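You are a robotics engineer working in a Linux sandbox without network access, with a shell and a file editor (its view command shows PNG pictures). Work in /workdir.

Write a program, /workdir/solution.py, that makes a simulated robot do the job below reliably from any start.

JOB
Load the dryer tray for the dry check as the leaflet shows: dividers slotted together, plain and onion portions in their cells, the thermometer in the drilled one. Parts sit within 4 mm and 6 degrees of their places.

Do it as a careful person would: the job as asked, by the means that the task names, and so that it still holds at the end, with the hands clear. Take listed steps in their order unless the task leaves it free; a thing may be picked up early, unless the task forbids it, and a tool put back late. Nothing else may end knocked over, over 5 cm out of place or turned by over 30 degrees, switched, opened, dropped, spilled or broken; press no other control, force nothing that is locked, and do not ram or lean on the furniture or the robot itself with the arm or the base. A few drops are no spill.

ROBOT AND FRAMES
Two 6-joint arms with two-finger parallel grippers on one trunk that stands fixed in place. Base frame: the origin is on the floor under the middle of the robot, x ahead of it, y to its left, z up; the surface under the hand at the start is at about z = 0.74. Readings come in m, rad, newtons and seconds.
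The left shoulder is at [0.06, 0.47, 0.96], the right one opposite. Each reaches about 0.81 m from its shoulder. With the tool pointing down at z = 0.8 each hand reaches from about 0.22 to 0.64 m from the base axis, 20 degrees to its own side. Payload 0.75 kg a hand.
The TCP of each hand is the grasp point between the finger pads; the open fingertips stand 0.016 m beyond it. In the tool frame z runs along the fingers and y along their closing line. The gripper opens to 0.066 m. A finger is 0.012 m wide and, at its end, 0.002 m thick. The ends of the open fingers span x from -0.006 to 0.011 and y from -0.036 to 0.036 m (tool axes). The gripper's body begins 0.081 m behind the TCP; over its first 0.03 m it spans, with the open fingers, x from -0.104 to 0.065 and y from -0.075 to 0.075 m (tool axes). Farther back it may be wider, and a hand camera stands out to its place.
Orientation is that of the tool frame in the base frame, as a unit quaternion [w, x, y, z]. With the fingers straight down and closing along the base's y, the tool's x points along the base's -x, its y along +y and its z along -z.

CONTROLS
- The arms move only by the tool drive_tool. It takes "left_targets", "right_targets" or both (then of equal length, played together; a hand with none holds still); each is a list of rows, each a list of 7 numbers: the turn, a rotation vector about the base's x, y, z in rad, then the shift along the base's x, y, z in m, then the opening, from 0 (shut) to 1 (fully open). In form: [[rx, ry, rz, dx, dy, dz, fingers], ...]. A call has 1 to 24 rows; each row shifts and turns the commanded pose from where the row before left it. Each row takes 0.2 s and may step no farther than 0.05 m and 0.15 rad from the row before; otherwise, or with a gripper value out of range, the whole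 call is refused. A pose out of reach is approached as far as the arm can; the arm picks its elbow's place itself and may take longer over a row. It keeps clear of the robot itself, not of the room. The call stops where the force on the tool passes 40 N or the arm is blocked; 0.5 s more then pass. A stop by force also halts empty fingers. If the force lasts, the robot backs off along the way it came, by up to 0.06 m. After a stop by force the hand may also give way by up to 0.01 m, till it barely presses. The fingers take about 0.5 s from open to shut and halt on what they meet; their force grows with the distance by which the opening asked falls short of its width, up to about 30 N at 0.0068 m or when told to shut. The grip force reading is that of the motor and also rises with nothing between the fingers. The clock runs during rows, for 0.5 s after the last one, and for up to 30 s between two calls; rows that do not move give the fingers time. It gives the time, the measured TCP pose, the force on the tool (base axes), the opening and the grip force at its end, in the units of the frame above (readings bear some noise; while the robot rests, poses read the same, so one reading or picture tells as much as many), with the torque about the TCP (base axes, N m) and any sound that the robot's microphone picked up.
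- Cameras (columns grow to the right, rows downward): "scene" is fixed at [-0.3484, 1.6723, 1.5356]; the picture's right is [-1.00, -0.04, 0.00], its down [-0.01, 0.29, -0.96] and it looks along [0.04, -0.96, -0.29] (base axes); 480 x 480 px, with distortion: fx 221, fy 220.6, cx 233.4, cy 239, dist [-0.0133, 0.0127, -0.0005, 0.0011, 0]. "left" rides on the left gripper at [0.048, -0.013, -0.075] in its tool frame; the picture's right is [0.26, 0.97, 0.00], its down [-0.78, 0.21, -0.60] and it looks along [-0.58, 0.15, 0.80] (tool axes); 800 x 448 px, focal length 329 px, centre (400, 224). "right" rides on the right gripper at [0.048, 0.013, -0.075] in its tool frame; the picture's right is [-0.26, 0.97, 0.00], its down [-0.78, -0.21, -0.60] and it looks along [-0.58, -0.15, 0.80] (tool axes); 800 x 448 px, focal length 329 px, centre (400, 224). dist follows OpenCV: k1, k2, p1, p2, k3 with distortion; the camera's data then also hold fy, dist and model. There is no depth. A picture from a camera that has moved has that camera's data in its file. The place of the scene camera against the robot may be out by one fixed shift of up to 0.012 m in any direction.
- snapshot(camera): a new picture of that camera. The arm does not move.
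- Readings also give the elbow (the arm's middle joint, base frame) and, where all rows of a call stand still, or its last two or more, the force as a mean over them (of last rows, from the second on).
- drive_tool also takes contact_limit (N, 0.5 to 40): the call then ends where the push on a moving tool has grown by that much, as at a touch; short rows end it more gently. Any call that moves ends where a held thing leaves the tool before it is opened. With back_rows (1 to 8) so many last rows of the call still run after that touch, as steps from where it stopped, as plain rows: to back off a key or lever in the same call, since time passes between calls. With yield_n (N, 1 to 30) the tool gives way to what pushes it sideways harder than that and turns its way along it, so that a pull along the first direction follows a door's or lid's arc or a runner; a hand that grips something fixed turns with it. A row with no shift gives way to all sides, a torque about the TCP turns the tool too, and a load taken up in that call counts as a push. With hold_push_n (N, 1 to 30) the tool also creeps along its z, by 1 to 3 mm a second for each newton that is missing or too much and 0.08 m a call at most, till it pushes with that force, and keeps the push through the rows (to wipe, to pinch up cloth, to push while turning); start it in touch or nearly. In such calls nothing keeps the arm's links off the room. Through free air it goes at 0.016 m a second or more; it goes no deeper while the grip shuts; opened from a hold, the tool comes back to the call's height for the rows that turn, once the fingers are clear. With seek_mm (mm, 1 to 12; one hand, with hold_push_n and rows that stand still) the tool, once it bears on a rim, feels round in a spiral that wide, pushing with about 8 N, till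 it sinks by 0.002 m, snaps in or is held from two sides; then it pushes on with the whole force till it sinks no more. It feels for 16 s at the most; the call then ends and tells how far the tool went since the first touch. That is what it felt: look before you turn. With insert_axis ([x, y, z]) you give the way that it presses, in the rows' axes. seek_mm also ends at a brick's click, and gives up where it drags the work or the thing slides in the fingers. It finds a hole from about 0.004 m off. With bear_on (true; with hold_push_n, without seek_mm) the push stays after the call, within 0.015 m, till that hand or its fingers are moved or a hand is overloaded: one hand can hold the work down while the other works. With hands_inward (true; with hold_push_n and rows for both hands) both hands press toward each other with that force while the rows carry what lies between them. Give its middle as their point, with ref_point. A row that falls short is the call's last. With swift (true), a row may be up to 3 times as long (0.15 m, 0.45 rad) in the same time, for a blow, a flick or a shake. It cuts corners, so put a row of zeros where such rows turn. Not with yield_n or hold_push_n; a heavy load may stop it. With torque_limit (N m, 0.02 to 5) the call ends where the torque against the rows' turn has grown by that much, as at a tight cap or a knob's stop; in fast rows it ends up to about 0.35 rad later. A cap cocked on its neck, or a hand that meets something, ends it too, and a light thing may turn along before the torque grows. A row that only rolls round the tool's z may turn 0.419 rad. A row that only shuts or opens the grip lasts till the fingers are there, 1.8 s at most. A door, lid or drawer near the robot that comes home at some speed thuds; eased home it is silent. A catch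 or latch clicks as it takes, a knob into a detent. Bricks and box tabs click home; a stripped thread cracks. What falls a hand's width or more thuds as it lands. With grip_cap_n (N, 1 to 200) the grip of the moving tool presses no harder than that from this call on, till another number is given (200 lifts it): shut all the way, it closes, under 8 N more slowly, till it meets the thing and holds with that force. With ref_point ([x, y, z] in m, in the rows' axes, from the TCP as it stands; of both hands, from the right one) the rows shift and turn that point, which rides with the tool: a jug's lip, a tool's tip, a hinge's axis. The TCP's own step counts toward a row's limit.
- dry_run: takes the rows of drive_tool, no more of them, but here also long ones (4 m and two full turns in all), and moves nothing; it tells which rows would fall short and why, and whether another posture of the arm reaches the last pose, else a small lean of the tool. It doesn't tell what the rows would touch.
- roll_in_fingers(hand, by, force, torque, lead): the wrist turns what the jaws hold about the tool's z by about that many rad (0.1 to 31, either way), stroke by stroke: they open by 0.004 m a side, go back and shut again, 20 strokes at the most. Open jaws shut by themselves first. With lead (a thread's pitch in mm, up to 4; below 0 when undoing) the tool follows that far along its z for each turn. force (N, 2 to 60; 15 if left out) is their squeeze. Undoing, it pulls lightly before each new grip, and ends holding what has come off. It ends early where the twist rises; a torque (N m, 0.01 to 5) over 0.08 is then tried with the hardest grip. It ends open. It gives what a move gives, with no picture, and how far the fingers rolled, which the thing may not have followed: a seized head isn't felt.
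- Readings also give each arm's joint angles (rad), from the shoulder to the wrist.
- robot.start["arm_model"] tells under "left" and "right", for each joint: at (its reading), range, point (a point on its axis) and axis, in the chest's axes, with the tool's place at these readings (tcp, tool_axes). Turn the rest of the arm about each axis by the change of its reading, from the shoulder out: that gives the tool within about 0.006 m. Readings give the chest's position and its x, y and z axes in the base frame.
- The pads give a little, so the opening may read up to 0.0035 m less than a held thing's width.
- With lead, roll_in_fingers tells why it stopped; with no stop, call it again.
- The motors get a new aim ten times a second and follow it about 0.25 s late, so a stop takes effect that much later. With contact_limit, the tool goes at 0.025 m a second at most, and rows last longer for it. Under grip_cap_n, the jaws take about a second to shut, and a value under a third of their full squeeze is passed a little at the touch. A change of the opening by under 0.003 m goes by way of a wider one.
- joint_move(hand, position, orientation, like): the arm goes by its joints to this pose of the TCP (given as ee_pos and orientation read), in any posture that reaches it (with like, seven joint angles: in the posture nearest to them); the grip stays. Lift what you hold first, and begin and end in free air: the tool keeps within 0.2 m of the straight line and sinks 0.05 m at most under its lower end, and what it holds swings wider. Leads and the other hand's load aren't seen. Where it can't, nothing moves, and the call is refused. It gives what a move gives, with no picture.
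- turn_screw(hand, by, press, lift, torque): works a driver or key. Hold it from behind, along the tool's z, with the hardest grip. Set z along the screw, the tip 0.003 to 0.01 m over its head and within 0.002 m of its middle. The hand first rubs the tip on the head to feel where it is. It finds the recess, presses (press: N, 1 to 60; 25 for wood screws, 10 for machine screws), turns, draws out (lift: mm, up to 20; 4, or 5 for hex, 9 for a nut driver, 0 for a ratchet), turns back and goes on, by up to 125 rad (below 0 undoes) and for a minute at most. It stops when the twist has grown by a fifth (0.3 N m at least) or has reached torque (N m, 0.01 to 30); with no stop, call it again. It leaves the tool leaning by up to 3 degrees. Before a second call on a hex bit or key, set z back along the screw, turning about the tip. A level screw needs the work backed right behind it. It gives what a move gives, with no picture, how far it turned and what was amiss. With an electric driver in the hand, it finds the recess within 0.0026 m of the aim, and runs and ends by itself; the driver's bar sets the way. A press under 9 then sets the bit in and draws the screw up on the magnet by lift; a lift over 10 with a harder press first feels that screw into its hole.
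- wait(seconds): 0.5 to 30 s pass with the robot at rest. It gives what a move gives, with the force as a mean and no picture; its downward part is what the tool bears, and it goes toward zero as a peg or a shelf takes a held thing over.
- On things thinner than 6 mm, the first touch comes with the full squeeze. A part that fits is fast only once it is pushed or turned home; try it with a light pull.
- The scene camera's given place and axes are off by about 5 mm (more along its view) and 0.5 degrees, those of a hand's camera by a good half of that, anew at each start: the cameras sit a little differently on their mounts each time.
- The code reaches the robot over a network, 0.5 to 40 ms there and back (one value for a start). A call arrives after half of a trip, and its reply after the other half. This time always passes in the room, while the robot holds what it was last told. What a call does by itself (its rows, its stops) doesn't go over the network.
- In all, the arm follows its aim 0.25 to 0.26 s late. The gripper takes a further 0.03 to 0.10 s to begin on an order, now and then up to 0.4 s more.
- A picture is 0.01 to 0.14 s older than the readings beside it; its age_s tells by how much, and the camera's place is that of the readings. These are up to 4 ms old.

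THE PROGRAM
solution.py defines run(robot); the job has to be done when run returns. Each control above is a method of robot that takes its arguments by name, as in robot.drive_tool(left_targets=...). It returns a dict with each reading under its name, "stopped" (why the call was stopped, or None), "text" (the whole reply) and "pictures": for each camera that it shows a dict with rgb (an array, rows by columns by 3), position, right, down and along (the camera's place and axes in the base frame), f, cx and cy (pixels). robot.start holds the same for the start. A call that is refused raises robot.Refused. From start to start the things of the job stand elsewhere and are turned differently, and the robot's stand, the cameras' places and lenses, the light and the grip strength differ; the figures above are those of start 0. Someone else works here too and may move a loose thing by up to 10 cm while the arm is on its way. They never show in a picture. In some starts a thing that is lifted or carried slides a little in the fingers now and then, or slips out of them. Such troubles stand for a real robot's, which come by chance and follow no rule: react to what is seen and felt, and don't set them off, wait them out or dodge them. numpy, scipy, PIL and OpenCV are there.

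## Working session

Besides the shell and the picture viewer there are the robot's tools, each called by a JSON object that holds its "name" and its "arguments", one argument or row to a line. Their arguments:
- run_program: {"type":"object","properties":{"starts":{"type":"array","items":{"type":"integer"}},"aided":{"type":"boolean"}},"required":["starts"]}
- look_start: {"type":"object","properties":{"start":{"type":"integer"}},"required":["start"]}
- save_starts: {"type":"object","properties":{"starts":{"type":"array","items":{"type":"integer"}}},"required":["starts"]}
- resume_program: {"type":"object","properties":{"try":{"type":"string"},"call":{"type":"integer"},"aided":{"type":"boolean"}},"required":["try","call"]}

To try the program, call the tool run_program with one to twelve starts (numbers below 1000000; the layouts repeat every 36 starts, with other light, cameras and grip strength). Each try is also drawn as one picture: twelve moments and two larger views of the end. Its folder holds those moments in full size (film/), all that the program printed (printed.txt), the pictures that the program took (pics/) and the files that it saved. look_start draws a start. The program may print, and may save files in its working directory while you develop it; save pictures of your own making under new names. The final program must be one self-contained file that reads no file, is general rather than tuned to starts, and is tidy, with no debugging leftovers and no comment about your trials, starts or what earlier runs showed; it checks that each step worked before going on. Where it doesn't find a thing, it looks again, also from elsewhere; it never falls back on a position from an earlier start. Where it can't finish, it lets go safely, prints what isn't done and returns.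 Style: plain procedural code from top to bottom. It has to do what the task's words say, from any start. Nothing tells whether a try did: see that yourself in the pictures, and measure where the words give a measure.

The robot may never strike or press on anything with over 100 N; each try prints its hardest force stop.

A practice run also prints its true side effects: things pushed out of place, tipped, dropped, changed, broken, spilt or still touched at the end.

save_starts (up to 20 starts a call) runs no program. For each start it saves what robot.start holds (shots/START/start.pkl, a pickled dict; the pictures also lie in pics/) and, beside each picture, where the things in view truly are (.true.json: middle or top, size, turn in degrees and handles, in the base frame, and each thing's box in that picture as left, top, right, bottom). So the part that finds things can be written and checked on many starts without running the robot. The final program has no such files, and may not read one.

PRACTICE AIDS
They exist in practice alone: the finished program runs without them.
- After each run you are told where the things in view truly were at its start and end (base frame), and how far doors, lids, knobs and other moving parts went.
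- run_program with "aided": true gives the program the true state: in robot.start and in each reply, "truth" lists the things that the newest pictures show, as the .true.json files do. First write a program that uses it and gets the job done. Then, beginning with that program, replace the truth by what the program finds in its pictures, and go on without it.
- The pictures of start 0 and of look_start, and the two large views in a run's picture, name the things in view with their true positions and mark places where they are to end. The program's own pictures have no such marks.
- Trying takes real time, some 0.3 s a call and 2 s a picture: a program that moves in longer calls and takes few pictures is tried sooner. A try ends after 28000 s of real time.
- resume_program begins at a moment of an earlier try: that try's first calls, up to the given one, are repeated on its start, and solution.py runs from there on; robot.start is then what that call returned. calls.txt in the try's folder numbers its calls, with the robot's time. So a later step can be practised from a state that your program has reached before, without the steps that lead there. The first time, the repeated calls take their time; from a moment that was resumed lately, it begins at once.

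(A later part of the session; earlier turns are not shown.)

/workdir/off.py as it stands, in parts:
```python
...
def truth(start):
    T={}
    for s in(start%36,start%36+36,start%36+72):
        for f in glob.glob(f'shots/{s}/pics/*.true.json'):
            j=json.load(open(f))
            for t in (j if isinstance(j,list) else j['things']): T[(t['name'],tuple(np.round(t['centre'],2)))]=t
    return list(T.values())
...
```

```bash
cd /workdir && cat src/d_see.py src/e_find.py
```

```text
# ------------------------------------------------------------------ pictures

def ramp(value, zero, one):
    return np.clip((value - zero) / (one - zero), 0, 1)


def white_balance(pictures):
    """Gains that give the green board its known colour."""
    pixels = np.vstack([rgb[::4, ::4].reshape(-1, 3) for rgb in pictures]) + 4.0
    tints = np.log(pixels[:, [0, 2]] / pixels[:, [1]])
    centre = np.array([-0.38, -0.16])
    for radius in (0.2, 0.15, 0.1, 0.1):
        board = (np.linalg.norm(tints - centre, axis=1) < radius) & (pixels[:, 1] > 50)
        centre = np.median(tints[board], axis=0)
    red, blue = np.exp([-0.36, -0.12] - centre)
    return np.float32([red, 1, blue]) * np.float32(104 / np.median(pixels[board, 1]))


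def colour_maps(rgb, gains):
    """How surely each pixel has each of the colours that matter here, from 0 to 255."""
    smooth = (cv2.GaussianBlur(np.float32(rgb), (0, 0), 0.7) + 4) * gains
    red, blue = np.log(smooth[..., 0] / smooth[..., 1]), np.log(smooth[..., 2] / smooth[..., 1])
    bright, plain = smooth.max(axis=2), ramp(np.hypot(red, blue), 0.22, 0.12)
    maps = {"blue": ramp(blue, 0.14, 0.32) * ramp(red, -0.05, -0.25),
            "green": ramp(red, -0.1, -0.24) * ramp(blue, 0.04, -0.04) * ramp(red, -0.85, -0.65) * ramp(bright, 18, 28),
            "brown": ramp(red, 0.0, 0.1) * ramp(red - blue, 0.22, 0.38),
            "grey": plain * ramp(bright, 55, 75),
            "dark": ramp(bright, 68, 52)}
    return {name: np.uint8(255 * value) for name, value in maps.items()}


def pixels_of(arm, camera, points):
    """Where points of the base frame lie in the picture, and their depths."""
    local = place_of(inverse(camera), points)
    return arm.centre + arm.focal * local[:, :2] / np.maximum(local[:, 2:], 1e-3), local[:, 2]


def sample(image, pixels):
    grid = np.float32(pixels.reshape(len(pixels), -1, 2))
    values = cv2.remap(image, grid, None, cv2.INTER_LINEAR)
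    return np.float32(values).reshape(pixels.shape[:-1] + image.shape[2:])


SURVEYING = np.array([0.0005] * 3 + [0.0018] * 3)
WORKING = np.array([0.0005, 0.0005, 0.0012, 0.004, 0.004, 0.002])
WATCHING = np.array([0.0025] * 3 + [0.007] * 3)


def look(w, hand, doubt=WORKING):
    """Take a picture with a hand's camera, and note how the arms stood and how doubtful its pose is."""
    rgb = np.ascontiguousarray(w.robot.snapshot(camera=hand)["pictures"][hand]["rgb"])
    return SimpleNamespace(arm=w.arms[hand], rgb=rgb, colours=None, doubt=doubt, slack=np.zeros(6),
                           stances=[(arm, arm.q, arm.width) for arm in w.arms.values()], width=w.arms[hand].width)


def colours_of(view):
    if view.colours is None:
        view.colours = colour_maps(view.rgb, view.arm.gains)
    return view.colours


def joints_in(view, arm):
    return next(q for other, q, _ in view.stances if other is arm)


def tool_in(view, arm):
    return nudged(tool_pose(arm, joints_in(view, arm)), view.slack * (arm is view.arm))


def camera_in(view):
    return tool_in(view, view.arm) @ view.arm.mount


def pose_in(w, view, thing):
    return thing.pose if thing.hand is None else tool_in(view, w.arms[thing.hand]) @ thing.pose


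def clear_of_fingers(view):
    """A mask of the pixels that the fingers of both hands leave free."""
    mask, camera = np.full(view.rgb.shape[:2], 255, np.uint8), camera_in(view)
    for (arm, _, width), hull, side in itertools.product(view.stances, FINGER_HULLS, (-1, 1)):
        points = place_of(tool_in(view, arm), (np.array(hull) + (0, width / 2, 0)) * (1, side, 1))
        pixels, depths = pixels_of(view.arm, camera, points)
        if arm is view.arm or depths.min() > 0.02:
            cv2.fillConvexPoly(mask, cv2.convexHull(np.int32(np.clip(pixels, -3000, 3000))), 0)
    return cv2.erode(mask, np.ones((9, 9), np.uint8), borderType=cv2.BORDER_CONSTANT, borderValue=0)


# ------------------------------------------------------------------ fitting outlines to pictures

def block_outline(corners, eye, spacing):
    """Points on a box's outline as seen from the eye, each with its outward and its lengthwise direction."""
    rows, facing = [np.zeros((0, 9))], np.array([eye < corners[0], eye > corners[1]])
    for along, a, b in itertools.product(range(3), (0, 1), (0, 1)):
        i, j = (along + 1) % 3, (along + 2) % 3
        if facing[a, i] != facing[b, j]:
            count = max(1, int((corners[1, along] - corners[0, along]) / spacing))
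            edge = np.zeros((count, 9))
            edge[:, along] = np.linspace(*corners[:, along], 2 * count + 1)[1::2]
            edge[:, [i, j, 3 + i, 3 + j, 6 + along]] = corners[a, i], corners[b, j], 2 * a - 1, 2 * b - 1, 1
            rows.append(edge)
    return np.vstack(rows)


def finger_outline(width):
    rows = []
    for side, (edge, front) in itertools.product((-1, 1), zip(FINGER_EDGES, (1, -1))):
        tip, root = (edge + (0, width / 2, 0)) * (1, side, 1)
        rows += [np.r_[tip + part * (root - tip), front, 0, 0, unit(root - tip)] for part in np.linspace(0.2, 1, 25)]
    return np.array(rows)


def hidden_by(thing, pose, eye, points, alike):
    """Which sight lines meet the thing before the points or, if it is coloured alike, anywhere."""
    start = place_of(inverse(pose), eye)
    rays = place_of(inverse(pose), points) - start
    cuts = (thing.kind.solids[:, :, None] - start) / np.where(np.abs(rays) < 1e-9, 1e-9, rays)
    enter, leave = cuts.min(axis=1).max(axis=2), cuts.max(axis=1).min(axis=2)
    return ((enter < leave) & (leave > 0) & ((enter < 1) | alike)).any(axis=0)


def find_edges(view, inside, outside, pixels, normals, reach):
    """Search across the expected outline for the change of colour. Returns its offsets and how clear it is."""
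    steps = np.arange(-reach - 4, reach + 5)
    across = pixels[:, None] + steps[:, None] * normals[:, None]
    within, without = sample(inside, across), sample(outside, across)
    at = np.arange(4, len(steps) - 4)
    clarity = np.minimum((within[:, at - 1] + within[:, at - 2]) / 2,
                         (without[:, at + 2] + without[:, at + 3] + without[:, at + 4]) / 3) / 255
    clarity *= 1 - 0.4 * (steps[at] / reach) ** 2
    offsets = np.float64(steps[at][clarity.argmax(axis=1)])
    for _ in range(2):
        profile = sample(view.rgb, pixels[:, None] + (offsets[:, None] + np.linspace(-2.5, 2.5, 11))[..., None]
                         * normals[:, None])
        ground = profile[:, -2:].mean(axis=1, keepdims=True)
        contrast = profile[:, :2].mean(axis=1, keepdims=True) - ground
        share = ((profile - ground) * contrast).sum(axis=2) / ((contrast**2).sum(axis=2) + 1e-6)
        offsets += (np.clip(share, 0, 1).sum(axis=1) - 5.5) / 2
    return offsets, clarity.max(axis=1)


def measure(w, view, thing, free_pixels, doubt):
    """Compare a thing's expected outline with a picture, searching as far as `doubt` metres from it."""
    arm, camera, pose, shape = view.arm, camera_in(view), pose_in(w, view, thing), thing.kind
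    eye = camera[:3, 3]
    if thing.name == "fingers":
        outline = finger_outline(view.width)
    else:
        outline = np.vstack([block_outline(b, place_of(inverse(pose), eye), shape.spacing) for b in shape.blocks])
    points, ends = place_of(pose, outline[:, :3]), np.abs(outline[:, 0]) > shape.size[0] / 2 - 0.006
    planes = unit(np.cross(points - eye, outline[:, 6:] @ pose[:3, :3].T))
    planes *= np.sign((planes * (outline[:, 3:6] @ pose[:3, :3].T)).sum(axis=1))[:, None]
    points += shape.rounding * planes
    pixels, depths = pixels_of(arm, camera, points)
    keep = (depths > 0.03) & (depths < 0.6) & (np.abs(pixels - arm.centre) < arm.centre - 5).all(axis=1)
    if thing.name != "fingers" and keep.any():
        keep[keep] = sample(free_pixels, pixels[keep]) > 250
        apart = np.unique(np.round(np.c_[pixels / 4, planes]), axis=0, return_index=True)[1]
        keep &= np.isin(np.arange(len(keep)), apart)
        beside = points + planes * 3 * depths[:, None] / arm.focal
        for other in w.things:
            if keep.any() and other.name != "board" and not (other is thing and thing.name == "portion"):
                keep[keep] = ~hidden_by(other, pose_in(w, view, other), eye, beside[keep],
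                                        other.kind.colour == shape.colour != "grey")
    if keep.sum() < 3:
        return None
    points, pixels, depths, planes = points[keep], pixels[keep], depths[keep], planes[keep]
    slant = planes @ camera[:3, :2]
    scale = depths * np.linalg.norm(slant, axis=1) / arm.focal
    colours = colours_of(view)
    outside = colours[shape.ground] if shape.ground else 255 - colours[shape.colour]
    reach = int(np.clip(doubt / np.median(scale), 3, 45))
    offsets, clarity = find_edges(view, colours[shape.colour], outside, pixels, unit(slant), reach)
    return SimpleNamespace(view=view, thing=thing, clear=clarity > 0.4, gaps=offsets * scale,
                           slopes=np.c_[planes, np.cross(points, planes)], ends=ends[keep],
                           noise=np.hypot(np.hypot(0.4 * scale, shape.rough), (reach - 3) * scale / 5),
                           pixels=pixels, normals=unit(slant), scale=scale)  # dev


def twists(pose, axes=None):
    """Shifts and turns about a pose's origin, along the given axes, as twists about the base's origin."""
    axes = np.eye(3) if axes is None else axes
    return np.block([[axes, np.cross(pose[:3, 3], axes.T).T], [np.zeros((3, 3)), axes]])


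def arm_twists(view, arm):
    """How the tool moves with the arm's joint offsets and with its base."""
    _, axes, points = chain(arm.side, arm.base, joints_in(view, arm) + arm.offsets)
    return np.hstack([np.c_[np.cross(points, axes), axes].T, twists(arm.base)])


ARM_DOUBT = np.r_[0.02, 0.02, 0.02, 0.05, 0.02, 0.03, [0.003] * 3, [0.012] * 3, [0.0025] * 3, [0.003] * 3]


def gap_slopes(w, found, columns, size):
    """How a measured outline moves against its camera with each unknown."""
    view, thing, result = found.view, found.thing, np.zeros((6, size))
    for hand, sign in ((view.arm.name, -1), (thing.hand, 1)):
        if hand == view.arm.name:
            result[:, columns[id(view)]] += sign * twists(tool_in(view, view.arm))
        if hand in columns:
            result[:, columns[hand][:12]] += sign * arm_twists(view, w.arms[hand])
    if view.arm.name in columns:
        result[:, columns[view.arm.name][12:]] -= twists(camera_in(view), tool_in(view, view.arm)[:3, :3])
    if thing.in_tray and id(w.tray) in columns:
        result[:, columns[id(w.tray)]] += twists(w.tray.pose)
    if id(thing) in columns:
        axes = None if thing.hand is None else tool_in(view, w.arms[thing.hand])[:3, :3]
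        result[:, columns[id(thing)]] += twists(pose_in(w, view, thing), axes)
    return result


def fit(w, views, loose, fixed=(), doubts=(0.008, 0.005, 0.003, 0.001, 0.001), calibrate=False, unseen=None):
    """Move the loose things, given as (thing, doubt of its pose), till their outlines match the pictures.

    Each picture's camera pose gives a little, held by the fixed things; with `calibrate`, so do the arms'
    offsets, bases and camera mounts. Each thing's `shown` becomes the number of its outline's points in view,
    `seen` the share of them that match, and `ends_seen` the share that is found at its ends.
    """
    things = [thing for thing, _ in loose if thing is not unseen] + [thing for thing in fixed if thing.name != "thermometer"]
    arms = list(w.arms.values()) if calibrate else []
    priors = ([(id(thing), doubt) for thing, doubt in loose] + [(arm.name, ARM_DOUBT) for arm in arms]
              + [(id(view), view.doubt) for view in views])
    ends = np.cumsum([len(doubt) for _, doubt in priors])
    columns = {key: np.arange(end - len(doubt), end) for (key, doubt), end in zip(priors, ends)}
    stiffness = 1 / np.concatenate([doubt for _, doubt in priors]) ** 2
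    strain = np.concatenate([np.zeros(6 * len(loose))]
                            + [np.r_[arm.offsets, step_between(arm.given_base, arm.base),
                                     step_between(arm.given_mount, arm.mount)] for arm in arms]
                            + [view.slack for view in views])
    for doubt in doubts:
        masks = [clear_of_fingers(view) for view in views]
        measured = [measure(w, view, thing, mask, doubt) for view, mask in zip(views, masks) for thing in things
                    if thing.name != "fingers" or thing.hand == view.arm.name]
        measured = [found for found in measured if found is not None]
        slopes = [gap_slopes(w, found, columns, ends[-1]) for found in measured]
        change = np.zeros(ends[-1])
        for _ in range(4):
            information, pull = np.diag(stiffness), -stiffness * strain
            for found, slope in zip(measured, slopes):
                misses = (found.gaps - found.slopes @ (slope @ change)) / found.noise
                weights = found.clear / (1 + (misses / 2) ** 2) ** 2 / found.noise**2 / max(3, found.clear.sum() / 12)
                information += slope.T @ ((found.slopes.T * weights) @ found.slopes) @ slope
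                pull += slope.T @ (found.slopes.T @ (weights * found.gaps))
            change = np.linalg.solve(information, pull)
        strain += change
        for thing, _ in loose:
            move_to(w, thing, nudged(thing.pose, change[columns[id(thing)]]))
        for arm in arms:
            offsets, base, mount = change[columns[arm.name]].reshape(3, 6)
            arm.offsets, arm.base, arm.mount = arm.offsets + offsets, nudged(arm.base, base), nudged(arm.mount, mount)
        for view in views:
            view.slack = view.slack + change[columns[id(view)]]
    for thing in things:
        own = [(found.clear, np.abs(found.gaps) < 2.5 * found.noise, found.ends)
               for found in measured if found.thing is thing]
        clear, near, ends = np.hstack([np.zeros((3, 0), bool), *own])
        thing.shown, thing.seen = len(clear), (clear & near).sum() / (5 + len(clear))
        thing.ends_seen = (2 + (clear & ends).sum()) / (3 + ends.sum())
    w.measured = measured  # dev


# ------------------------------------------------------------------ finding things

COUNTS = {"long": 1, "cross": 4, "portion": 10}
CELL = 0.002
WORK_AREA = np.array([[0.2, -0.72], [0.9, 0.72]])
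LYING = np.array([0.02, 0.02, 1e-4, 1e-4, 1e-4, 0.2])
ASLANT = np.array([0.02, 0.02, 0.002, 0.05, 0.05, 0.2])


def plan_view(views, maps, masks, height):
    """Maps made from the pictures, laid on a level plane and blended; rows run along y. Unseen cells are NaN."""
    xs, ys = np.meshgrid(*[np.arange(low, high, CELL) for low, high in WORK_AREA.T])
    points = np.c_[xs.ravel(), ys.ravel(), np.full(xs.size, height)]
    total, weights = np.zeros(xs.shape), np.zeros(xs.shape)
    for view, values, mask in zip(views, maps, masks):
        camera = camera_in(view)
        pixels, depths = pixels_of(view.arm, camera, points)
        pixels = np.where(depths[:, None] > 0.03, pixels, -9).reshape(*xs.shape, 2)
        ranges = np.linalg.norm(points - camera[:3, 3], axis=1).reshape(xs.shape)
        weight = (sample(mask, pixels) > 250) * (camera[2, 3] - height) ** 2 / ranges**3
        total += weight * sample(values, pixels) / 255
        weights += weight
    return np.float32(np.where(weights > 0.15, total / np.maximum(weights, 1e-9), np.nan))


def colour_plan(views, colour, height):
    return plan_view(views, [colours_of(view)[colour] for view in views], map(clear_of_fingers, views), height)


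def best_rectangle(plan, size, rim, yaws):
    """The rectangle that is fullest of the colour while its rim is emptiest: score, x, y and yaw."""
    side, best = int(np.hypot(*plan.shape)), (-1.0, 0.0, 0.0, 0.0)
    inner = np.maximum(np.round(np.array(size) / CELL / 2).astype(int) * 2 - 1, 1)
    outer = inner + 2 * round(rim / CELL)
    filled, middle = np.nan_to_num(plan, nan=0.3), np.array(plan.shape[::-1]) / 2
    for yaw in yaws:
        axes = about(2, yaw)[:2, :2]
        warp = np.c_[axes, middle - axes @ (side / 2, side / 2)]
        turned = cv2.warpAffine(filled, warp, (side, side), flags=cv2.INTER_LINEAR | cv2.WARP_INVERSE_MAP)
        core, whole = (cv2.boxFilter(turned, -1, tuple(map(int, box)), normalize=False) for box in (inner, outer))
        _, score, _, spot = cv2.minMaxLoc(core / float(inner.prod()) - (whole - core) / float(outer.prod() - inner.prod()))
        if score > best[0]:
            best = (score, *(WORK_AREA[0] + CELL * (warp @ (*spot, 1))), yaw)
    return best


def outline_cells(pose, size):
    return np.int32((place_of(pose, CORNERS[[0, 2, 6, 4]] * size)[:, :2] - WORK_AREA[0]) / CELL + 0.5)


def area_of(plan, pose, size):
    return cv2.fillConvexPoly(np.zeros_like(plan), outline_cells(pose, size), 1)


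def find_all(w, views, name, count):
    """Find up to `count` things of a kind that are not yet known."""
    shape = KINDS[name]
    plan = colour_plan(views, shape.colour, BOARD_TOP + shape.size[2] - 0.004)
    size = shape.size[:2] if name == "portion" else (shape.size[0], 0.005)
    yaws = np.radians(np.arange(0, 180, {"long": 1, "cross": 2, "portion": 5}[name]))
    found, known = [], [thing for thing in w.things if thing.kind.colour == shape.colour and thing.hand is None]
    while len(found) < count:
        for thing in known + found:
            cv2.fillConvexPoly(plan, outline_cells(thing.pose, thing.kind.size + 0.008), 0)
        score, x, y, yaw = best_rectangle(plan, size, 0.014, yaws)
        if score < 0.35:
            break
        reach = 12 if shape.colour == "blue" else 0
        poses = [flat(x, y, 0, yaw) @ shift(CELL * along) for along in range(-reach, reach + 1)]
        pose = max(poses, key=lambda pose: np.nansum(plan * area_of(plan, pose, shape.size + 0.002)))
        found.append(new_thing(name, resting(w, name, *pose[:2, 3], yaw)))
    return found


def find_board(views):
    green = cv2.morphologyEx(np.uint8(colour_plan(views, "green", BOARD_TOP) > 0.5), cv2.MORPH_OPEN, np.ones((7, 7)))
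    _, labels, stats, _ = cv2.connectedComponentsWithStats(green)
    large = np.flatnonzero(stats[:, cv2.CC_STAT_AREA] > 0.01 / CELL**2)
    cells = np.argwhere(np.isin(labels, large[large > 0]))
    if not len(cells):
        raise Trouble("the board is not in view")
    middle, (length, width), angle = cv2.minAreaRect(np.float32(cells[:, ::-1]))
    yaw = np.radians(angle + 90 * (width > length))
    return new_thing("board", flat(*(WORK_AREA[0] + CELL * np.array(middle)), BOARD_TOP - 0.004, yaw))


def find_tray(w, views):
    plan = sum(colour_plan(views, colour, BOARD_TOP + 0.015) for colour in ("grey", "brown"))
    plan *= area_of(plan, w.board.pose, w.board.kind.size)
    score, x, y, yaw = best_rectangle(plan, KINDS["tray"].size[:2], 0.02, np.radians(np.arange(60, 121, 2)))
    if score < 0.4:
        raise Trouble("the tray is not in view")
    return new_thing("tray", flat(x, y, BOARD_TOP + 0.0105, yaw - np.pi))


def find_stand(w, views):
    plan = colour_plan(views, "dark", BOARD_TOP + 0.008)
    plan *= area_of(plan, w.board.pose, w.board.kind.size)
    for thing in w.things[1:]:
        cv2.fillConvexPoly(plan, outline_cells(thing.pose, thing.kind.size + 0.008), 0)
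    score, x, y, _ = best_rectangle(plan, (0.04, 0.04), 0.01, [0.0])
    return [new_thing("stand", shift(x, y, BOARD_TOP + 0.013))] if score > 0.3 else []


def calibrate(w, views):
    """Find the board, the tray and the dividers, and calibrate both arms against them."""
    for arm in w.arms.values():
        arm.offsets, arm.base, arm.mount = np.zeros(6), arm.given_base, arm.given_mount
        arm.gains = white_balance([view.rgb for view in views if view.arm is arm])
    w.things, fingers = [], [new_thing("fingers", np.eye(4), hand) for hand in HANDS]
    fit(w, views, [], fingers, (0.005, 0.003, 0.001), calibrate=True)
    w.board = find_board(views)
    w.things = [w.board]
    fit(w, views, [(w.board, LYING)], fingers, (0.04, 0.03, 0.02, 0.01, 0.005), calibrate=True)
    w.tray = find_tray(w, views)
    w.things.append(w.tray)
    fit(w, views, [(thing, LYING) for thing in w.things], fingers, (0.015, 0.008, 0.004), calibrate=True)
    for name, count in COUNTS.items():
        w.things += find_all(w, views, name, count)
    for doubts in ((0.006, 0.004), (0.003, 0.002), (0.001,)):
        fit(w, views, [(thing, LYING) for thing in w.things], fingers, doubts, calibrate=True)
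        for thing in w.things[2:]:
            thing.pose = resting(w, thing.name, *thing.pose[:2, 3], yaw_of(thing.pose))
    w.things += find_stand(w, views)
```

```bash
cd /workdir && cat src/ef_thermo.py; cat off.py ed.py nt.sh mm.py
```

```text
# ------------------------------------------------------------------ finding the thermometer

DIAL_RADIUS, DIAL_HALF, STEM_RADIUS, STEM_END = 0.0144, 0.0045, 0.0013, 0.0365


def clear_of_known(w, view, others=()):
    """A mask of the pixels that show neither the fingers, nor a known thing, nor the board's edge, nor other boxes."""
    mask, camera, parts = clear_of_fingers(view), camera_in(view), np.linspace(0, 1, 9)
    rim = [block(0.9, 0.001, 0.008, y=y) for y in (-0.1875, 0.1875)] + [block(0.001, 0.375, 0.008, x=x)
                                                                        for x in (-0.45, 0.45)]
    boxes = [*others, *((w.board.pose, edge) for edge in rim)]
    boxes += [(pose_in(w, view, thing), solid) for thing in w.things[1:] if thing.name != "thermometer"
              for solid in thing.kind.solids]
    for pose, (low, high) in boxes:
        points = low - 0.002 + np.array(list(itertools.product(parts, parts, (0, 1)))) * (high - low + 0.004)
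        pixels, depths = pixels_of(view.arm, camera, place_of(pose, points))
        if (depths > 0.02).sum() > 2:
            cv2.fillConvexPoly(mask, cv2.convexHull(np.int32(pixels[depths > 0.02])), 0)
    return cv2.erode(mask, np.ones((3, 3), np.uint8))


def edge_field(view, blur):
    """Each pixel's edge as a vector: its length up to one for strength, its angle twice the edge's."""
    logs = cv2.GaussianBlur(np.log(np.float32(view.rgb) + 12), (0, 0), blur)
    x, y = cv2.Sobel(logs, -1, 1, 0) / 8, cv2.Sobel(logs, -1, 0, 1) / 8
    field = np.dstack([(x * x - y * y).sum(axis=2), (2 * x * y).sum(axis=2)])
    slope = np.sqrt(np.linalg.norm(field, axis=2, keepdims=True)) + 1e-6
    return field / (slope * (slope + np.float32(0.06 / blur)))


def thermometer_outline(eye, middles, axes):
    """For many poses: points on the dial's and the stem's edges, their directions, and which are visible."""
    sight = eye - middles
    above = (sight * axes).sum(axis=1)[:, None]
    toward = unit(sight - above * axes + 1e-9)
    middles, axes, toward = middles[:, None], axes[:, None], toward[:, None]
    across = np.cross(axes, toward)
    angles = np.linspace(0, 2 * np.pi, 14, endpoint=False)[:, None]
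    out, tangent = np.cos(angles) * toward + np.sin(angles) * across, np.cos(angles) * across - np.sin(angles) * toward
    depths = np.linspace(DIAL_HALF + 0.003, STEM_END - 0.003, 8)
    aside = np.linalg.norm(sight - above * axes[:, 0], axis=1)[:, None]
    shown = (above < 0) | ((depths - DIAL_HALF) * aside > DIAL_RADIUS * (above + depths))
    parts = []
    for side in (-1, 1):
        parts += [(middles + side * DIAL_HALF * axes + DIAL_RADIUS * out, tangent,
                   (side * above > DIAL_HALF) | (np.cos(angles.T) * aside > DIAL_RADIUS)),
                  (middles - depths[:, None] * axes + side * STEM_RADIUS * across, axes.repeat(8, axis=1), shown),
                  (middles + side * DIAL_RADIUS * across + [[-0.002], [0.002]] * axes, axes.repeat(2, axis=1),
                   (aside > np.abs(above) / 2).repeat(2, axis=1))]
    return [np.concatenate(part, axis=1) for part in zip(*parts)]


def edge_match(view, field, middles, axes):
    """How well the picture's edges bear out each of many poses of the thermometer, and how much of it is in view."""
    camera = inverse(camera_in(view))
    points, directions, visible = thermometer_outline(np.zeros(3), place_of(camera, middles), axes @ camera[:3, :3].T)
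    slopes = points[..., :2] / np.maximum(points[..., 2:], 0.01)
    x, y = np.moveaxis(unit(directions[..., :2] - slopes * directions[..., 2:] + 1e-9), -1, 0)
    edges = sample(field, view.arm.centre + view.arm.focal * slopes)
    match = edges[..., 0] * (y * y - x * x) - edges[..., 1] * 2 * x * y
    return (visible * match).mean(axis=1), (visible * edges.any(axis=2)).mean(axis=1)


def match_thermometer(views, masks, middles, axes, restrain):
    """Breed the best of many guesses at the dial's middle and axis; `restrain` mends them and gives their costs.

    Returns the best one's score, the share of its edges in view that match, and its pose.
    """
    chance = np.random.default_rng(0)
    for blur, spreads in ((1.8, (0.002, 0.0015)), (1.3, (0.0012, 0.0009, 0.0006)), (0.9, (0.0004, 0.0002, 0.0001))):
        fields = [edge_field(view, blur) * (mask[..., None] > 0) for view, mask in zip(views, masks)]
        for spread in spreads:
            costs = restrain(middles, axes)
            scores, shown = np.mean([edge_match(*pair, middles, axes) for pair in zip(views, fields)], axis=0)
            best = np.argsort(costs - scores)[:10 + int(40000 * spread)]
            parents = chance.choice(best, 800)
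            middles = np.r_[middles[best], middles[parents] + chance.normal(0, spread, (800, 3))]
            axes = np.r_[axes[best], unit(axes[parents] + chance.normal(0, 50 * spread, (800, 3)))]
    pose = flat(*middles[0], np.arctan2(axes[0, 1], axes[0, 0])) @ about(1, np.arccos(np.clip(axes[0, 2], -1, 1)))
    return scores[best[0]], scores[best[0]] / (shown[best[0]] + 0.05), pose


def match_again(w, views, thing, doubt):
    """Update the thermometer near where it is thought to be; the doubt is along its holder's axes."""
    holder = np.eye(4) if thing.hand is None else tool_pose(w.arms[thing.hand])
    expected, chance = holder @ thing.pose, np.random.default_rng(0)
    middle, axis, inward = expected[:3, 3], expected[:3, 2], holder[:3, :3]

    def restrain(middles, axes):
        steps = np.clip(np.c_[(middles - middle) @ inward, np.cross(axis, axes) @ inward] / doubt, -3, 3)
        middles[:] = middle + (steps * doubt)[:, :3] @ inward.T
        axes[:] = unit(axis + np.cross((steps * doubt)[:, 3:] @ inward.T, axis))
        return 0.004 * (steps**2).sum(axis=1)

    guesses = chance.normal(0, 1.3 * doubt, (5000, 6))
    _, thing.seen, pose = match_thermometer(views, [clear_of_fingers(view) for view in views], middle + guesses[:, :3] @ inward.T,
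                                            unit(axis + np.cross(guesses[:, 3:] @ inward.T, axis)), restrain)
    step = np.r_[pose[:3, 3] - middle, np.cross(axis, pose[:3, 2])]
    thing.pose, thing.ends_seen = inverse(holder) @ nudged(expected, step), 1.0
    w.measured = [SimpleNamespace(view=view, thermometer=True) for view in views]  # dev


def dial_height(tilt):
    """How high the dial's middle is over the surface that it rests on."""
    return DIAL_RADIUS * np.sin(tilt) + DIAL_HALF * np.abs(np.cos(tilt))


def match_lying(w, views, masks, spot, reach):
    """Match a thermometer that lies near a spot: flat on its face, on its side, or propped on an edge."""
    def rest(middles, axes, least, most):
        """Keep the tilts between two bounds, and the dials' lowest points near the surface under them."""
        tilts = np.clip(np.arccos(axes[:, 2]), *np.radians([least, most]))
        axes[:] = np.c_[np.sin(tilts)[:, None] * unit(axes[:, :2]), np.cos(tilts)]
        beyond = (np.abs(place_of(inverse(w.board.pose), middles)[:, :2]) - w.board.kind.size[:2] / 2).max(axis=1)
        floor = np.clip(middles[:, 2] - dial_height(tilts), np.where(beyond < -DIAL_RADIUS, BOARD_TOP, TABLE_TOP) - 0.001,
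                        np.where(beyond < DIAL_RADIUS, BOARD_TOP, TABLE_TOP) + 0.001 + heap)
        middles[:, 2] = floor + dial_height(tilts)
        return 0

    chance, results, heap = np.random.default_rng(0), [], 0.025 * over_tray(w, *spot[:2])
    for least, most, count, favour in ((179.9, 180, 1500, 1.1), (45, 110, 9000, 1.0), (110, 175, 4000, 0.9)):
        tilts, yaws = np.radians(chance.uniform(least, most, count)), chance.uniform(0, 2 * np.pi, count)
        middles = spot + chance.uniform((-reach, -reach, -0.016), (reach, reach, 0.009 + heap), (count, 3))
        axes = np.c_[np.sin(tilts) * np.cos(yaws), np.sin(tilts) * np.sin(yaws), np.cos(tilts)]
        score, share, pose = match_thermometer(views, masks, middles, axes, lambda m, a: rest(m, a, least, most))
        results.append((favour * score, share, pose))
    w.results = results  # dev
    return max(results, key=lambda result: result[0])


def centre_on_hole(view, portion):
    """Shift a picture's camera so that the drilled portion's hole lies where it shows. Returns whether it shows."""
    grid = np.stack(np.meshgrid(*[np.arange(-0.018, 0.0181, 0.0005)] * 2, [0.011]), axis=-1)[:, :, 0]
    pixels = pixels_of(view.arm, camera_in(view), place_of(portion.pose, grid.reshape(-1, 3)))[0].reshape(73, 73, 2)
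    red, free = sample(view.rgb, pixels)[..., 0], sample(clear_of_fingers(view), pixels) > 250
    if free.mean() < 0.5:
        return False
    dark = np.float32(ramp(red / np.median(red[free]), 0.5, 0.3)) * free
    spot = grid[cv2.minMaxLoc(cv2.GaussianBlur(dark, (0, 0), 7))[3][::-1]]
    near = np.linalg.norm(grid - spot, axis=2) < 0.008
    if (dark * near).sum() < 200 or free[near].mean() < 0.9:
        return False
    view.slack[:2] -= portion.pose[:2, :2] @ np.average(grid[near], axis=0, weights=dark[near])[:2]
    return True


def odd_spots(w, views, count):
    """The spots with the most edges that nothing known explains, or where something covers a loaded portion."""
    strengths = [255 * ramp(np.linalg.norm(edge_field(view, 1.2), axis=2), 0.15, 0.45) for view in views]
    masks = [clear_of_known(w, view, surroundings(w)) for view in views]
    plan = np.nan_to_num(plan_view(views, strengths, masks, BOARD_TOP + 0.004))
    plan *= area_of(plan, shift(0.1) @ w.board.pose, np.array([1.17, 0.59, 0]))
    covered = np.nan_to_num(1 - colour_plan(views, "brown", TRAY_FLOOR + 0.024))
    for thing in w.things:
        if thing.name == "portion" and thing.in_tray:
            plan += covered * area_of(plan, thing.pose, thing.kind.size - 0.012)
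    plan = cv2.GaussianBlur(plan, (0, 0), 0.009 / CELL)
    spots = []
    for _ in range(count):
        cell = cv2.minMaxLoc(plan)[3]
        cv2.circle(plan, cell, int(0.04 / CELL), 0, -1)
        spots.append(np.r_[WORK_AREA[0] + CELL * np.array(cell), BOARD_TOP + 0.008])
    return spots


def best_views(views, point, count):
    return sorted(views, key=lambda view: -sight_quality(view, point))[:count]


def sight_quality(view, point):
    """How well a picture shows a point: more for near and steep, zero if it is out of sight."""
    camera = camera_in(view)
    pixels, depths = pixels_of(view.arm, camera, point + 0.012 * CORNERS * (2, 2, 0))
    sight = camera[:3, 3] - point
    shown = (sample(clear_of_fingers(view), pixels) > 250) & (depths > 0.03)
    return shown.mean() ** 2 * sight[2] / np.linalg.norm(sight) ** 3


import pickle,sys,glob,json,time,numpy as np,cv2
import solution as S
np.set_printoptions(precision=3,suppress=True,linewidth=200)
from types import SimpleNamespace as NS
def load(run,upto=None):
    L=pickle.load(open(glob.glob(f'runs/{run}*')[0]+'/log.pkl','rb'));st=L[0][2]
    w=NS(arms={h:S.new_arm(h,st) for h in S.HANDS},things=[]);views=[]
    for i,(name,kw,r) in enumerate(L[1:upto]):
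        if name=='snapshot':
            if kw['camera']=='scene': continue
            w.robot=NS(snapshot=lambda camera:r);views.append(S.look(w,kw['camera']));views[-1].call=i+1
        elif 'left_ee_pos' in r:
            for a in w.arms.values(): S.read_arm(a,r)
    return w,views,L
def truth(start):
    T={}
    for s in(start%36,start%36+36,start%36+72):
        for f in glob.glob(f'shots/{s}/pics/*.true.json'):
            j=json.load(open(f))
            for t in (j if isinstance(j,list) else j['things']): T[(t['name'],tuple(np.round(t['centre'],2)))]=t
    return list(T.values())
def draw(w,view,measured=(),things=None):
    im=np.ascontiguousarray(view.rgb[:,:,::-1]);m=S.clear_of_fingers(view)
    cv2.drawContours(im,cv2.findContours(m,cv2.RETR_LIST,cv2.CHAIN_APPROX_NONE)[0],-1,(255,0,255),1)
    for f in measured:
        if f.view is view:
            for a,n,d in zip(f.pixels,f.normals,f.gaps/f.scale):
                cv2.line(im,tuple(np.round(a*16).astype(int)),tuple(np.round((a+n*d*3)*16).astype(int)),(0,255,255),1,cv2.LINE_AA,4)
    return im[::-1,::-1]
def sheet(ims,cols,sc,out='v/m.png'):
    ims=[cv2.resize(np.ascontiguousarray(i),None,fx=sc,fy=sc,interpolation=cv2.INTER_AREA if sc<1 else cv2.INTER_CUBIC) for i in ims]
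    while len(ims)%cols: ims.append(np.zeros_like(ims[0]))
    cv2.imwrite(out,np.vstack([np.hstack(ims[i:i+cols]) for i in range(0,len(ims),cols)]))
def compare(w,T,verbose=True):
    out=[]
    for t in w.things:
        c=[x for x in T if t.name in x['name']]
        if not c: continue
        x=min(c,key=lambda x:np.linalg.norm(np.array(x['centre'])-t.pose[:3,3]))
        d=(t.pose[:3,3]-x['centre'])*1000;dy=(np.degrees(S.yaw_of(t.pose))-x['yaw']+90)%180-90
        out.append(np.r_[d,dy])
        if verbose: print(f"{x['name'][:14]:14}",d,round(dy,1),'tilt',round(np.degrees(np.arccos(min(1,t.pose[2,2])))),x['tilt'],'seen %.2f'%t.seen,'score %.2f'%getattr(t,'score',0))
    return np.array(out)
def cal(run):
    w,views,fingers=pickle.load(open(f'v/cal_{run}.pkl','rb'))
    for t in w.things+fingers: t.kind=S.KINDS[t.name]
    return w,views,fingers
def gauge(w,T):
    "pose G with estimate = G @ truth, from the dividers"
    A=[];B=[]
    for t in w.things:
        if t.name in('long','cross'):
            x=min((x for x in T if t.name in x['name']),key=lambda x:np.linalg.norm(np.array(x['centre'])-t.pose[:3,3]))
            if np.linalg.norm(np.array(x['centre'])-t.pose[:3,3])<0.015:
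                P=S.flat(*x['centre'],np.radians(x['yaw']))
                e=np.array([[-.08,0,0],[.08,0,0]])*(3 if t.name=='long' else 1)
                a=S.place_of(P,e);b=S.place_of(t.pose,e)
                if np.linalg.norm(a[0]-b[0])>.05:b=b[::-1]
                A+=list(a);B+=list(b)
    A=np.array(A)[:,:2];B=np.array(B)[:,:2];a=A-A.mean(0);b=B-B.mean(0)
    th=np.arctan2((a[:,0]*b[:,1]-a[:,1]*b[:,0]).sum(),(a*b).sum());G=S.about(2,th);G[:2,3]=B.mean(0)-G[:2,:2]@A.mean(0)
    return G
def crop(w,view,pose,size,px=300,pad=1.25,edges=True):
    cam=S.camera_in(view);P=S.place_of(pose,S.CORNERS*size);p,d=S.pixels_of(view.arm,cam,P)
    if d.min()<0.03 or (np.abs(p.mean(0)-view.arm.centre)>view.arm.centre-10).any(): return None
    c=(p.min(0)+p.max(0))/2;r=(p.max(0)-p.min(0)).max()/2*pad;k=px/2/r
    M=np.array([[-k,0,px/2+k*c[0]],[0,-k,px/2+k*c[1]]])
    im=cv2.warpAffine(np.ascontiguousarray(view.rgb[:,:,::-1]),M,(px,px),flags=cv2.INTER_CUBIC)
    im=np.uint8(255*(im/255.)**0.75)
    q=np.int32((p@M[:,:2].T+M[:,2])*16)
    if edges:
      for i in range(8):
        for j in(1,2,4):
            if not i&j: cv2.line(im,tuple(q[i]),tuple(q[i|j]),(0,255,255),1,cv2.LINE_AA,4)
    return im,r
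def sub(path,a,b,cnt=1):
    path='/workdir/src/'+path if not path.startswith('/') else path
    s=open(path).read()
    assert a in s,(path,a)
    open(path,'w').write(s.replace(a,b) if cnt==0 else s.replace(a,b,cnt))
def fn(path,name,new):
    "replace a whole top-level def"
    import re
    path='/workdir/src/'+path
    s=open(path).read()
    m=re.search(r'^def '+name+r'\(.*?(?=^\S|\Z)',s,re.S|re.M)
    m=re.search(r'^def '+name+r'\([^\n]*\n(?:(?:[ \t][^\n]*)?\n)*',s,re.M)
    assert m,(path,name)
    open(path,'w').write(s[:m.start()]+(new.strip('\n')+'\n\n\n' if new.strip() else '')+s[m.end():])
#!/bin/sh
# compact notes
grep -v -E "checkpoint|aslant|level|^[0-9]+ (down|entry|shut|things)" runs/$1*/notes.txt | sed -e 's/ 0\.0/ 0/g; s/ -0\.0/ 0/g; s/est-true/e/; s/seen //; s/| true/|/' | cut -c1-140
import sys,cv2,numpy as np,glob
# mm.py run cols scale names...
run=glob.glob(f'runs/{sys.argv[1]}*')[0];cols=int(sys.argv[2]);sc=float(sys.argv[3]);ims=[]
for n in sys.argv[4:]:
    n,_,j=n.partition('_')
    for f in sorted(glob.glob(f'{run}/m{int(n):04d}_{j or "*"}.jpg')): ims.append(cv2.resize(cv2.imread(f),None,fx=sc,fy=sc,interpolation=cv2.INTER_AREA if sc<1 else cv2.INTER_CUBIC))
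while len(ims)%cols: ims.append(np.zeros_like(ims[0]))
cv2.imwrite('v/m.png',np.vstack([np.hstack(ims[i:i+cols]) for i in range(0,len(ims),cols)]))
```

```bash
cd /workdir && ls shots/2/pics runs | head -50 && python - <<'E'
from off import *
for s in (2,8,26,28,34,3,11,15,27,9,14):
    T=truth(s)
    print(s)
    for t in T:
        if any(k in t['name'] for k in ('leaflet','tub','bin','board','tray')): print('   ',{k:v for k,v in t.items() if k not in('box',)})
E
```

```text
runs:
002_start1
004_start0
005_start5
006_start3
007_start3
008_start5
009_start5
010_start0
010_start14
010_start15
010_start17
010_start22
010_start30
011_start1
012_start1
013_start1
014_start1
014_start17
015_start37
015_start53
016_start37
016_start53
017_start37
017_start53
018_start53
019_start37
019_start53
020_start37
021_start22
021_start4
022_start25
022_start30
022_start33
022_start4
023_start25
023_start30
023_start33
023_start4
024_start25
024_start30
024_start33
024_start4

shots/2/pics:
000_left.json
000_left.png
000_left.true.json
000_right.json
000_right.png
2
    {'name': 'dryer tray', 'centre': [0.536, 0.027, 0.758], 'size': [0.52, 0.204, 0.021], 'yaw': -91.0, 'tilt': 0, 'foot_top_z': [0.748, 0.769]}
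8
    {'name': 'dryer tray', 'centre': [0.529, 0.02, 0.758], 'size': [0.52, 0.204, 0.021], 'yaw': -90.0, 'tilt': 0, 'foot_top_z': [0.748, 0.769]}
26
    {'name': 'dryer tray', 'centre': [0.579, 0.02, 0.758], 'size': [0.52, 0.204, 0.021], 'yaw': -90.0, 'tilt': 0, 'foot_top_z': [0.748, 0.769]}
28
    {'name': 'dryer tray', 'centre': [0.528, 0.02, 0.758], 'size': [0.52, 0.204, 0.021], 'yaw': -90.0, 'tilt': 0, 'foot_top_z': [0.748, 0.769]}
34
    {'name': 'dryer tray', 'centre': [0.578, -0.03, 0.758], 'size': [0.52, 0.204, 0.021], 'yaw': -90.0, 'tilt': 0, 'foot_top_z': [0.748, 0.769]}
3
    {'name': 'dryer tray', 'centre': [0.579, 0.07, 0.758], 'size': [0.52, 0.204, 0.021], 'yaw': -90.0, 'tilt': 0, 'foot_top_z': [0.748, 0.769]}
11
    {'name': 'dryer tray', 'centre': [0.578, -0.03, 0.758], 'size': [0.52, 0.204, 0.021], 'yaw': -90.0, 'tilt': 0, 'foot_top_z': [0.748, 0.769]}
15
    {'name': 'dryer tray', 'centre': [0.628, 0.07, 0.758], 'size': [0.52, 0.204, 0.021], 'yaw': -90.0, 'tilt': 0, 'foot_top_z': [0.748, 0.769]}
27
    {'name': 'dryer tray', 'centre': [0.579, -0.03, 0.758], 'size': [0.52, 0.204, 0.021], 'yaw': -90.0, 'tilt': 0, 'foot_top_z': [0.748, 0.769]}
9
    {'name': 'dryer tray', 'centre': [0.528, 0.12, 0.758], 'size': [0.52, 0.204, 0.021], 'yaw': -90.0, 'tilt': 0, 'foot_top_z': [0.748, 0.769]}
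14
    {'name': 'dryer tray', 'centre': [0.629, 0.12, 0.758], 'size': [0.52, 0.204, 0.021], 'yaw': -90.0, 'tilt': 0, 'foot_top_z': [0.748, 0.769]}
```

{"name": "look_start", "arguments": {
  "start": 2
}}

```text
t: 0.0
left_ee_pos: [0.3244, 0.1425, 1.0164]
left_orientation: [-0.004, 0.001, 1.0, 0.004]
left_force: [0.4, -0.5, -0.7]
left_ft_torque: [0.0, 0.02, 0.0]
left_grip_width: 0.066
left_grip_force: 0.0
left_joint angles: [0.892, 0.222, 0.0, 1.426, 0.0, 1.504, 0.89]
left_elbow: [0.1372, 0.3731, 1.2373]
right_ee_pos: [0.3309, -0.1261, 1.0383]
right_orientation: [-0.004, -0.001, 1.0, -0.005]
right_force: [0.1, 0.1, 0.1]
right_ft_torque: [0.02, -0.05, -0.01]
right_grip_width: 0.066
right_grip_force: 0.1
right_joint angles: [0.904, 0.281, 0.0, 1.267, 0.002, 1.606, 0.901]
right_elbow: [0.1468, -0.3618, 1.2308]
chest position: [0.0, 0.0, 0.96]
chest axes: [[1.0, 0.0, 0.0], [0.0, 1.0, 0.0], [0.0, 0.0, 1.0]]
pictures: runs/025_start2/pics/000_scene.png, runs/025_start2/pics/000_right.png, runs/025_start2/pics/000_left.png
```

View /workdir/runs/025_start2/pics/000_scene.png

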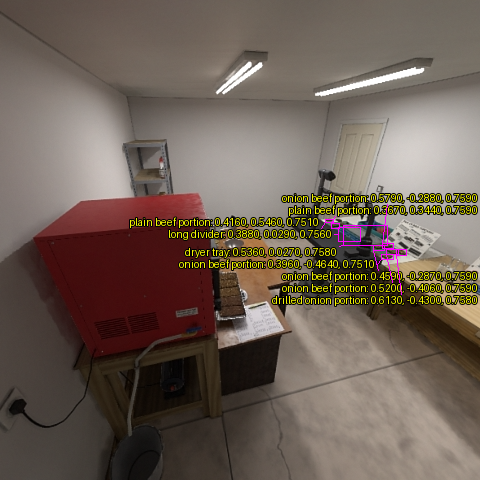

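```bash
cd /workdir && ls runs/025_start2 runs/025_start2/pics; cat shots/2/pics/000_scene.true.json | head -c 1500; echo; cat runs/025_start2/pics/000_scene.json; grep -l leaflet -r runs/*/*.txt runs/*/*.json 2>/dev/null | head -3; cat src/t_leaf.py
```

```text
runs/025_start2:
pics

runs/025_start2/pics:
000_left.json
000_left.png
000_right.json
000_right.png
000_scene.json
000_scene.png
{"time_s": 0.0, "things": [{"name": "dryer tray", "centre": [0.536, 0.027, 0.758], "size": [0.52, 0.204, 0.021], "yaw": -91.0, "tilt": 0, "foot_top_z": [0.748, 0.769], "box": [343, 225, 387, 245]}, {"name": "long divider", "centre": [0.388, 0.029, 0.756], "size": [0.498, 0.04, 0.016], "yaw": -91.0, "tilt": 0, "foot_top_z": [0.748, 0.764], "box": [338, 227, 360, 241]}, {"name": "cross divider", "centre": [0.307, 0.145, 0.756], "size": [0.183, 0.016, 0.016], "yaw": -91.0, "tilt": 0, "foot_top_z": [0.748, 0.764]}, {"name": "cross divider", "centre": [0.304, -0.085, 0.756], "size": [0.183, 0.016, 0.016], "yaw": -91.0, "tilt": 0, "foot_top_z": [0.748, 0.764]}, {"name": "cross divider", "centre": [0.347, 0.144, 0.756], "size": [0.183, 0.016, 0.016], "yaw": -91.0, "tilt": 0, "foot_top_z": [0.748, 0.764]}, {"name": "cross divider", "centre": [0.344, -0.086, 0.756], "size": [0.183, 0.016, 0.016], "yaw": -91.0, "tilt": 0, "foot_top_z": [0.748, 0.764]}, {"name": "plain beef portion", "centre": [0.367, 0.344, 0.759], "size": [0.09, 0.058, 0.022], "yaw": 3.0, "tilt": 0, "foot_top_z": [0.748, 0.77], "box": [331, 223, 339, 228]}, {"name": "plain beef portion", "centre": [0.488, 0.363, 0.759], "size": [0.09, 0.058, 0.022], "yaw": -137.0, "tilt": 0, "foot_top_z": [0.748, 0.77]}, {"name": "plain beef portion", "centre": [0.416, 0.546, 0.751], "size": [0.09, 0.058, 0.022], "yaw": -8.0, "tilt": 0, "foot_top_z":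 [0.74, 0.762], "box": [325, 219, 333, 222]}, {"name": "plain beef portion", "centre":
{"position": [-1.6051, -1.9383, 1.9528], "right": [0.9724, -0.2335, 0.0], "down": [-0.1072, -0.4463, -0.8884], "along": [0.2074, 0.8639, -0.459], "f": 214.1, "cx": 233.4, "cy": 239.0, "fy": 213.7, "dist": [-0.0133, 0.0127, -0.0005, 0.0011, 0], "model": "radial", "age_s": 0.075}def run(robot):
    robot=Spy(robot)
    w=SimpleNamespace(robot=robot,arms={h:new_arm(h,robot.start) for h in HANDS},things=[])
    for x,y,z,yaw,lean in [(0.6,-0.5,0.88,10,15),(0.665,-0.53,0.83,12,20),(0.665,-0.42,0.83,12,20),(0.66,-0.3,0.83,12,20),(0.66,-0.45,0.93,12,35),(0.64,-0.25,0.93,12,35)]:
        travel(w,{'right':flat(x,y,z,np.radians(yaw))@about(1,np.pi-np.radians(lean))},0)
        look(w,'right')
    robot.save()
```

```bash
cd /workdir && ls runs/024_start25 | head -20; ls runs/024_start25/pics | head -50 | tr '\n' ' '; ls runs/024_start25/film; for r in runs/*; do grep -l -i leaflet $r/pics/*.true.json 2>/dev/null | head -1; done | head; grep -l -i leaflet shots/*/pics/*.true.json | head -20
```

```text
calls.txt
cp_129.pkl
cp_86.pkl
film
film.png
k_106_held.pkl
k_115_held.pkl
k_122_held.pkl
k_37_spot.pkl
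k_41_before.pkl
k_50_held.pkl
k_56_placed.pkl
k_93_spot.pkl
k_97_before.pkl
log.pkl
m0037_0.jpg
m0037_1.jpg
m0037_2.jpg
m0041_0.jpg
m0050_0.jpg
000_left.json 000_left.png 000_right.json 000_right.png 000_scene.json 000_scene.png 002_left.json 002_left.png 003_right.json 003_right.png 006_left.json 006_left.png 007_right.json 007_right.png 009_left.json 009_left.png 010_right.json 010_right.png 013_left.json 013_left.png 014_right.json 014_right.png 016_left.json 016_left.png 017_right.json 017_right.png 020_left.json 020_left.png 021_right.json 021_right.png 024_left.json 024_left.png 025_right.json 025_right.png 027_left.json 027_left.png 028_right.json 028_right.png 031_left.json 031_left.png 032_right.json 032_right.png 034_left.json 034_left.png 035_right.json 035_right.png 039_left.json 039_left.png 042_left.json 042_left.png 00_0s.png
01_10s.png
02_22s.png
03_73s.png
04_95s.png
05_107s.png
06_120s.png
07_137s.png
08_167s.png
09_198s.png
10_225s.png
11_248s.png
```

```bash
cd /workdir && python - <<'E'
import cv2,numpy as np
ims=[cv2.resize(cv2.imread(f'runs/024_start25/pics/{n}_right.png')[::-1,::-1],None,fx=.6,fy=.6,interpolation=cv2.INTER_AREA) for n in ('003','007','010','014','017','021','025','028','032','035')]
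cv2.imwrite('v/m.png',np.vstack([np.hstack(ims[i:i+2]) for i in range(0,10,2)]))
E
cat runs/024_start25/printed.txt | tail -5
```

```text
                         ^^^^^^^^^^^^^^^^^^^^^^^^^^^^^^^^^^^^^^^^^^^
  File "solution.py", line 205, in drive
    raise Trouble("a move was stopped: " + reply["stopped"])
<run_path>.Trouble: a move was stopped: stopped in row 3 (left hand): the force on the tool passed its limit at 40 N (the readings are from after the stop); the commanded pose is now the measured one
calls 130 pictures 58 real s 476 cpu 114
```

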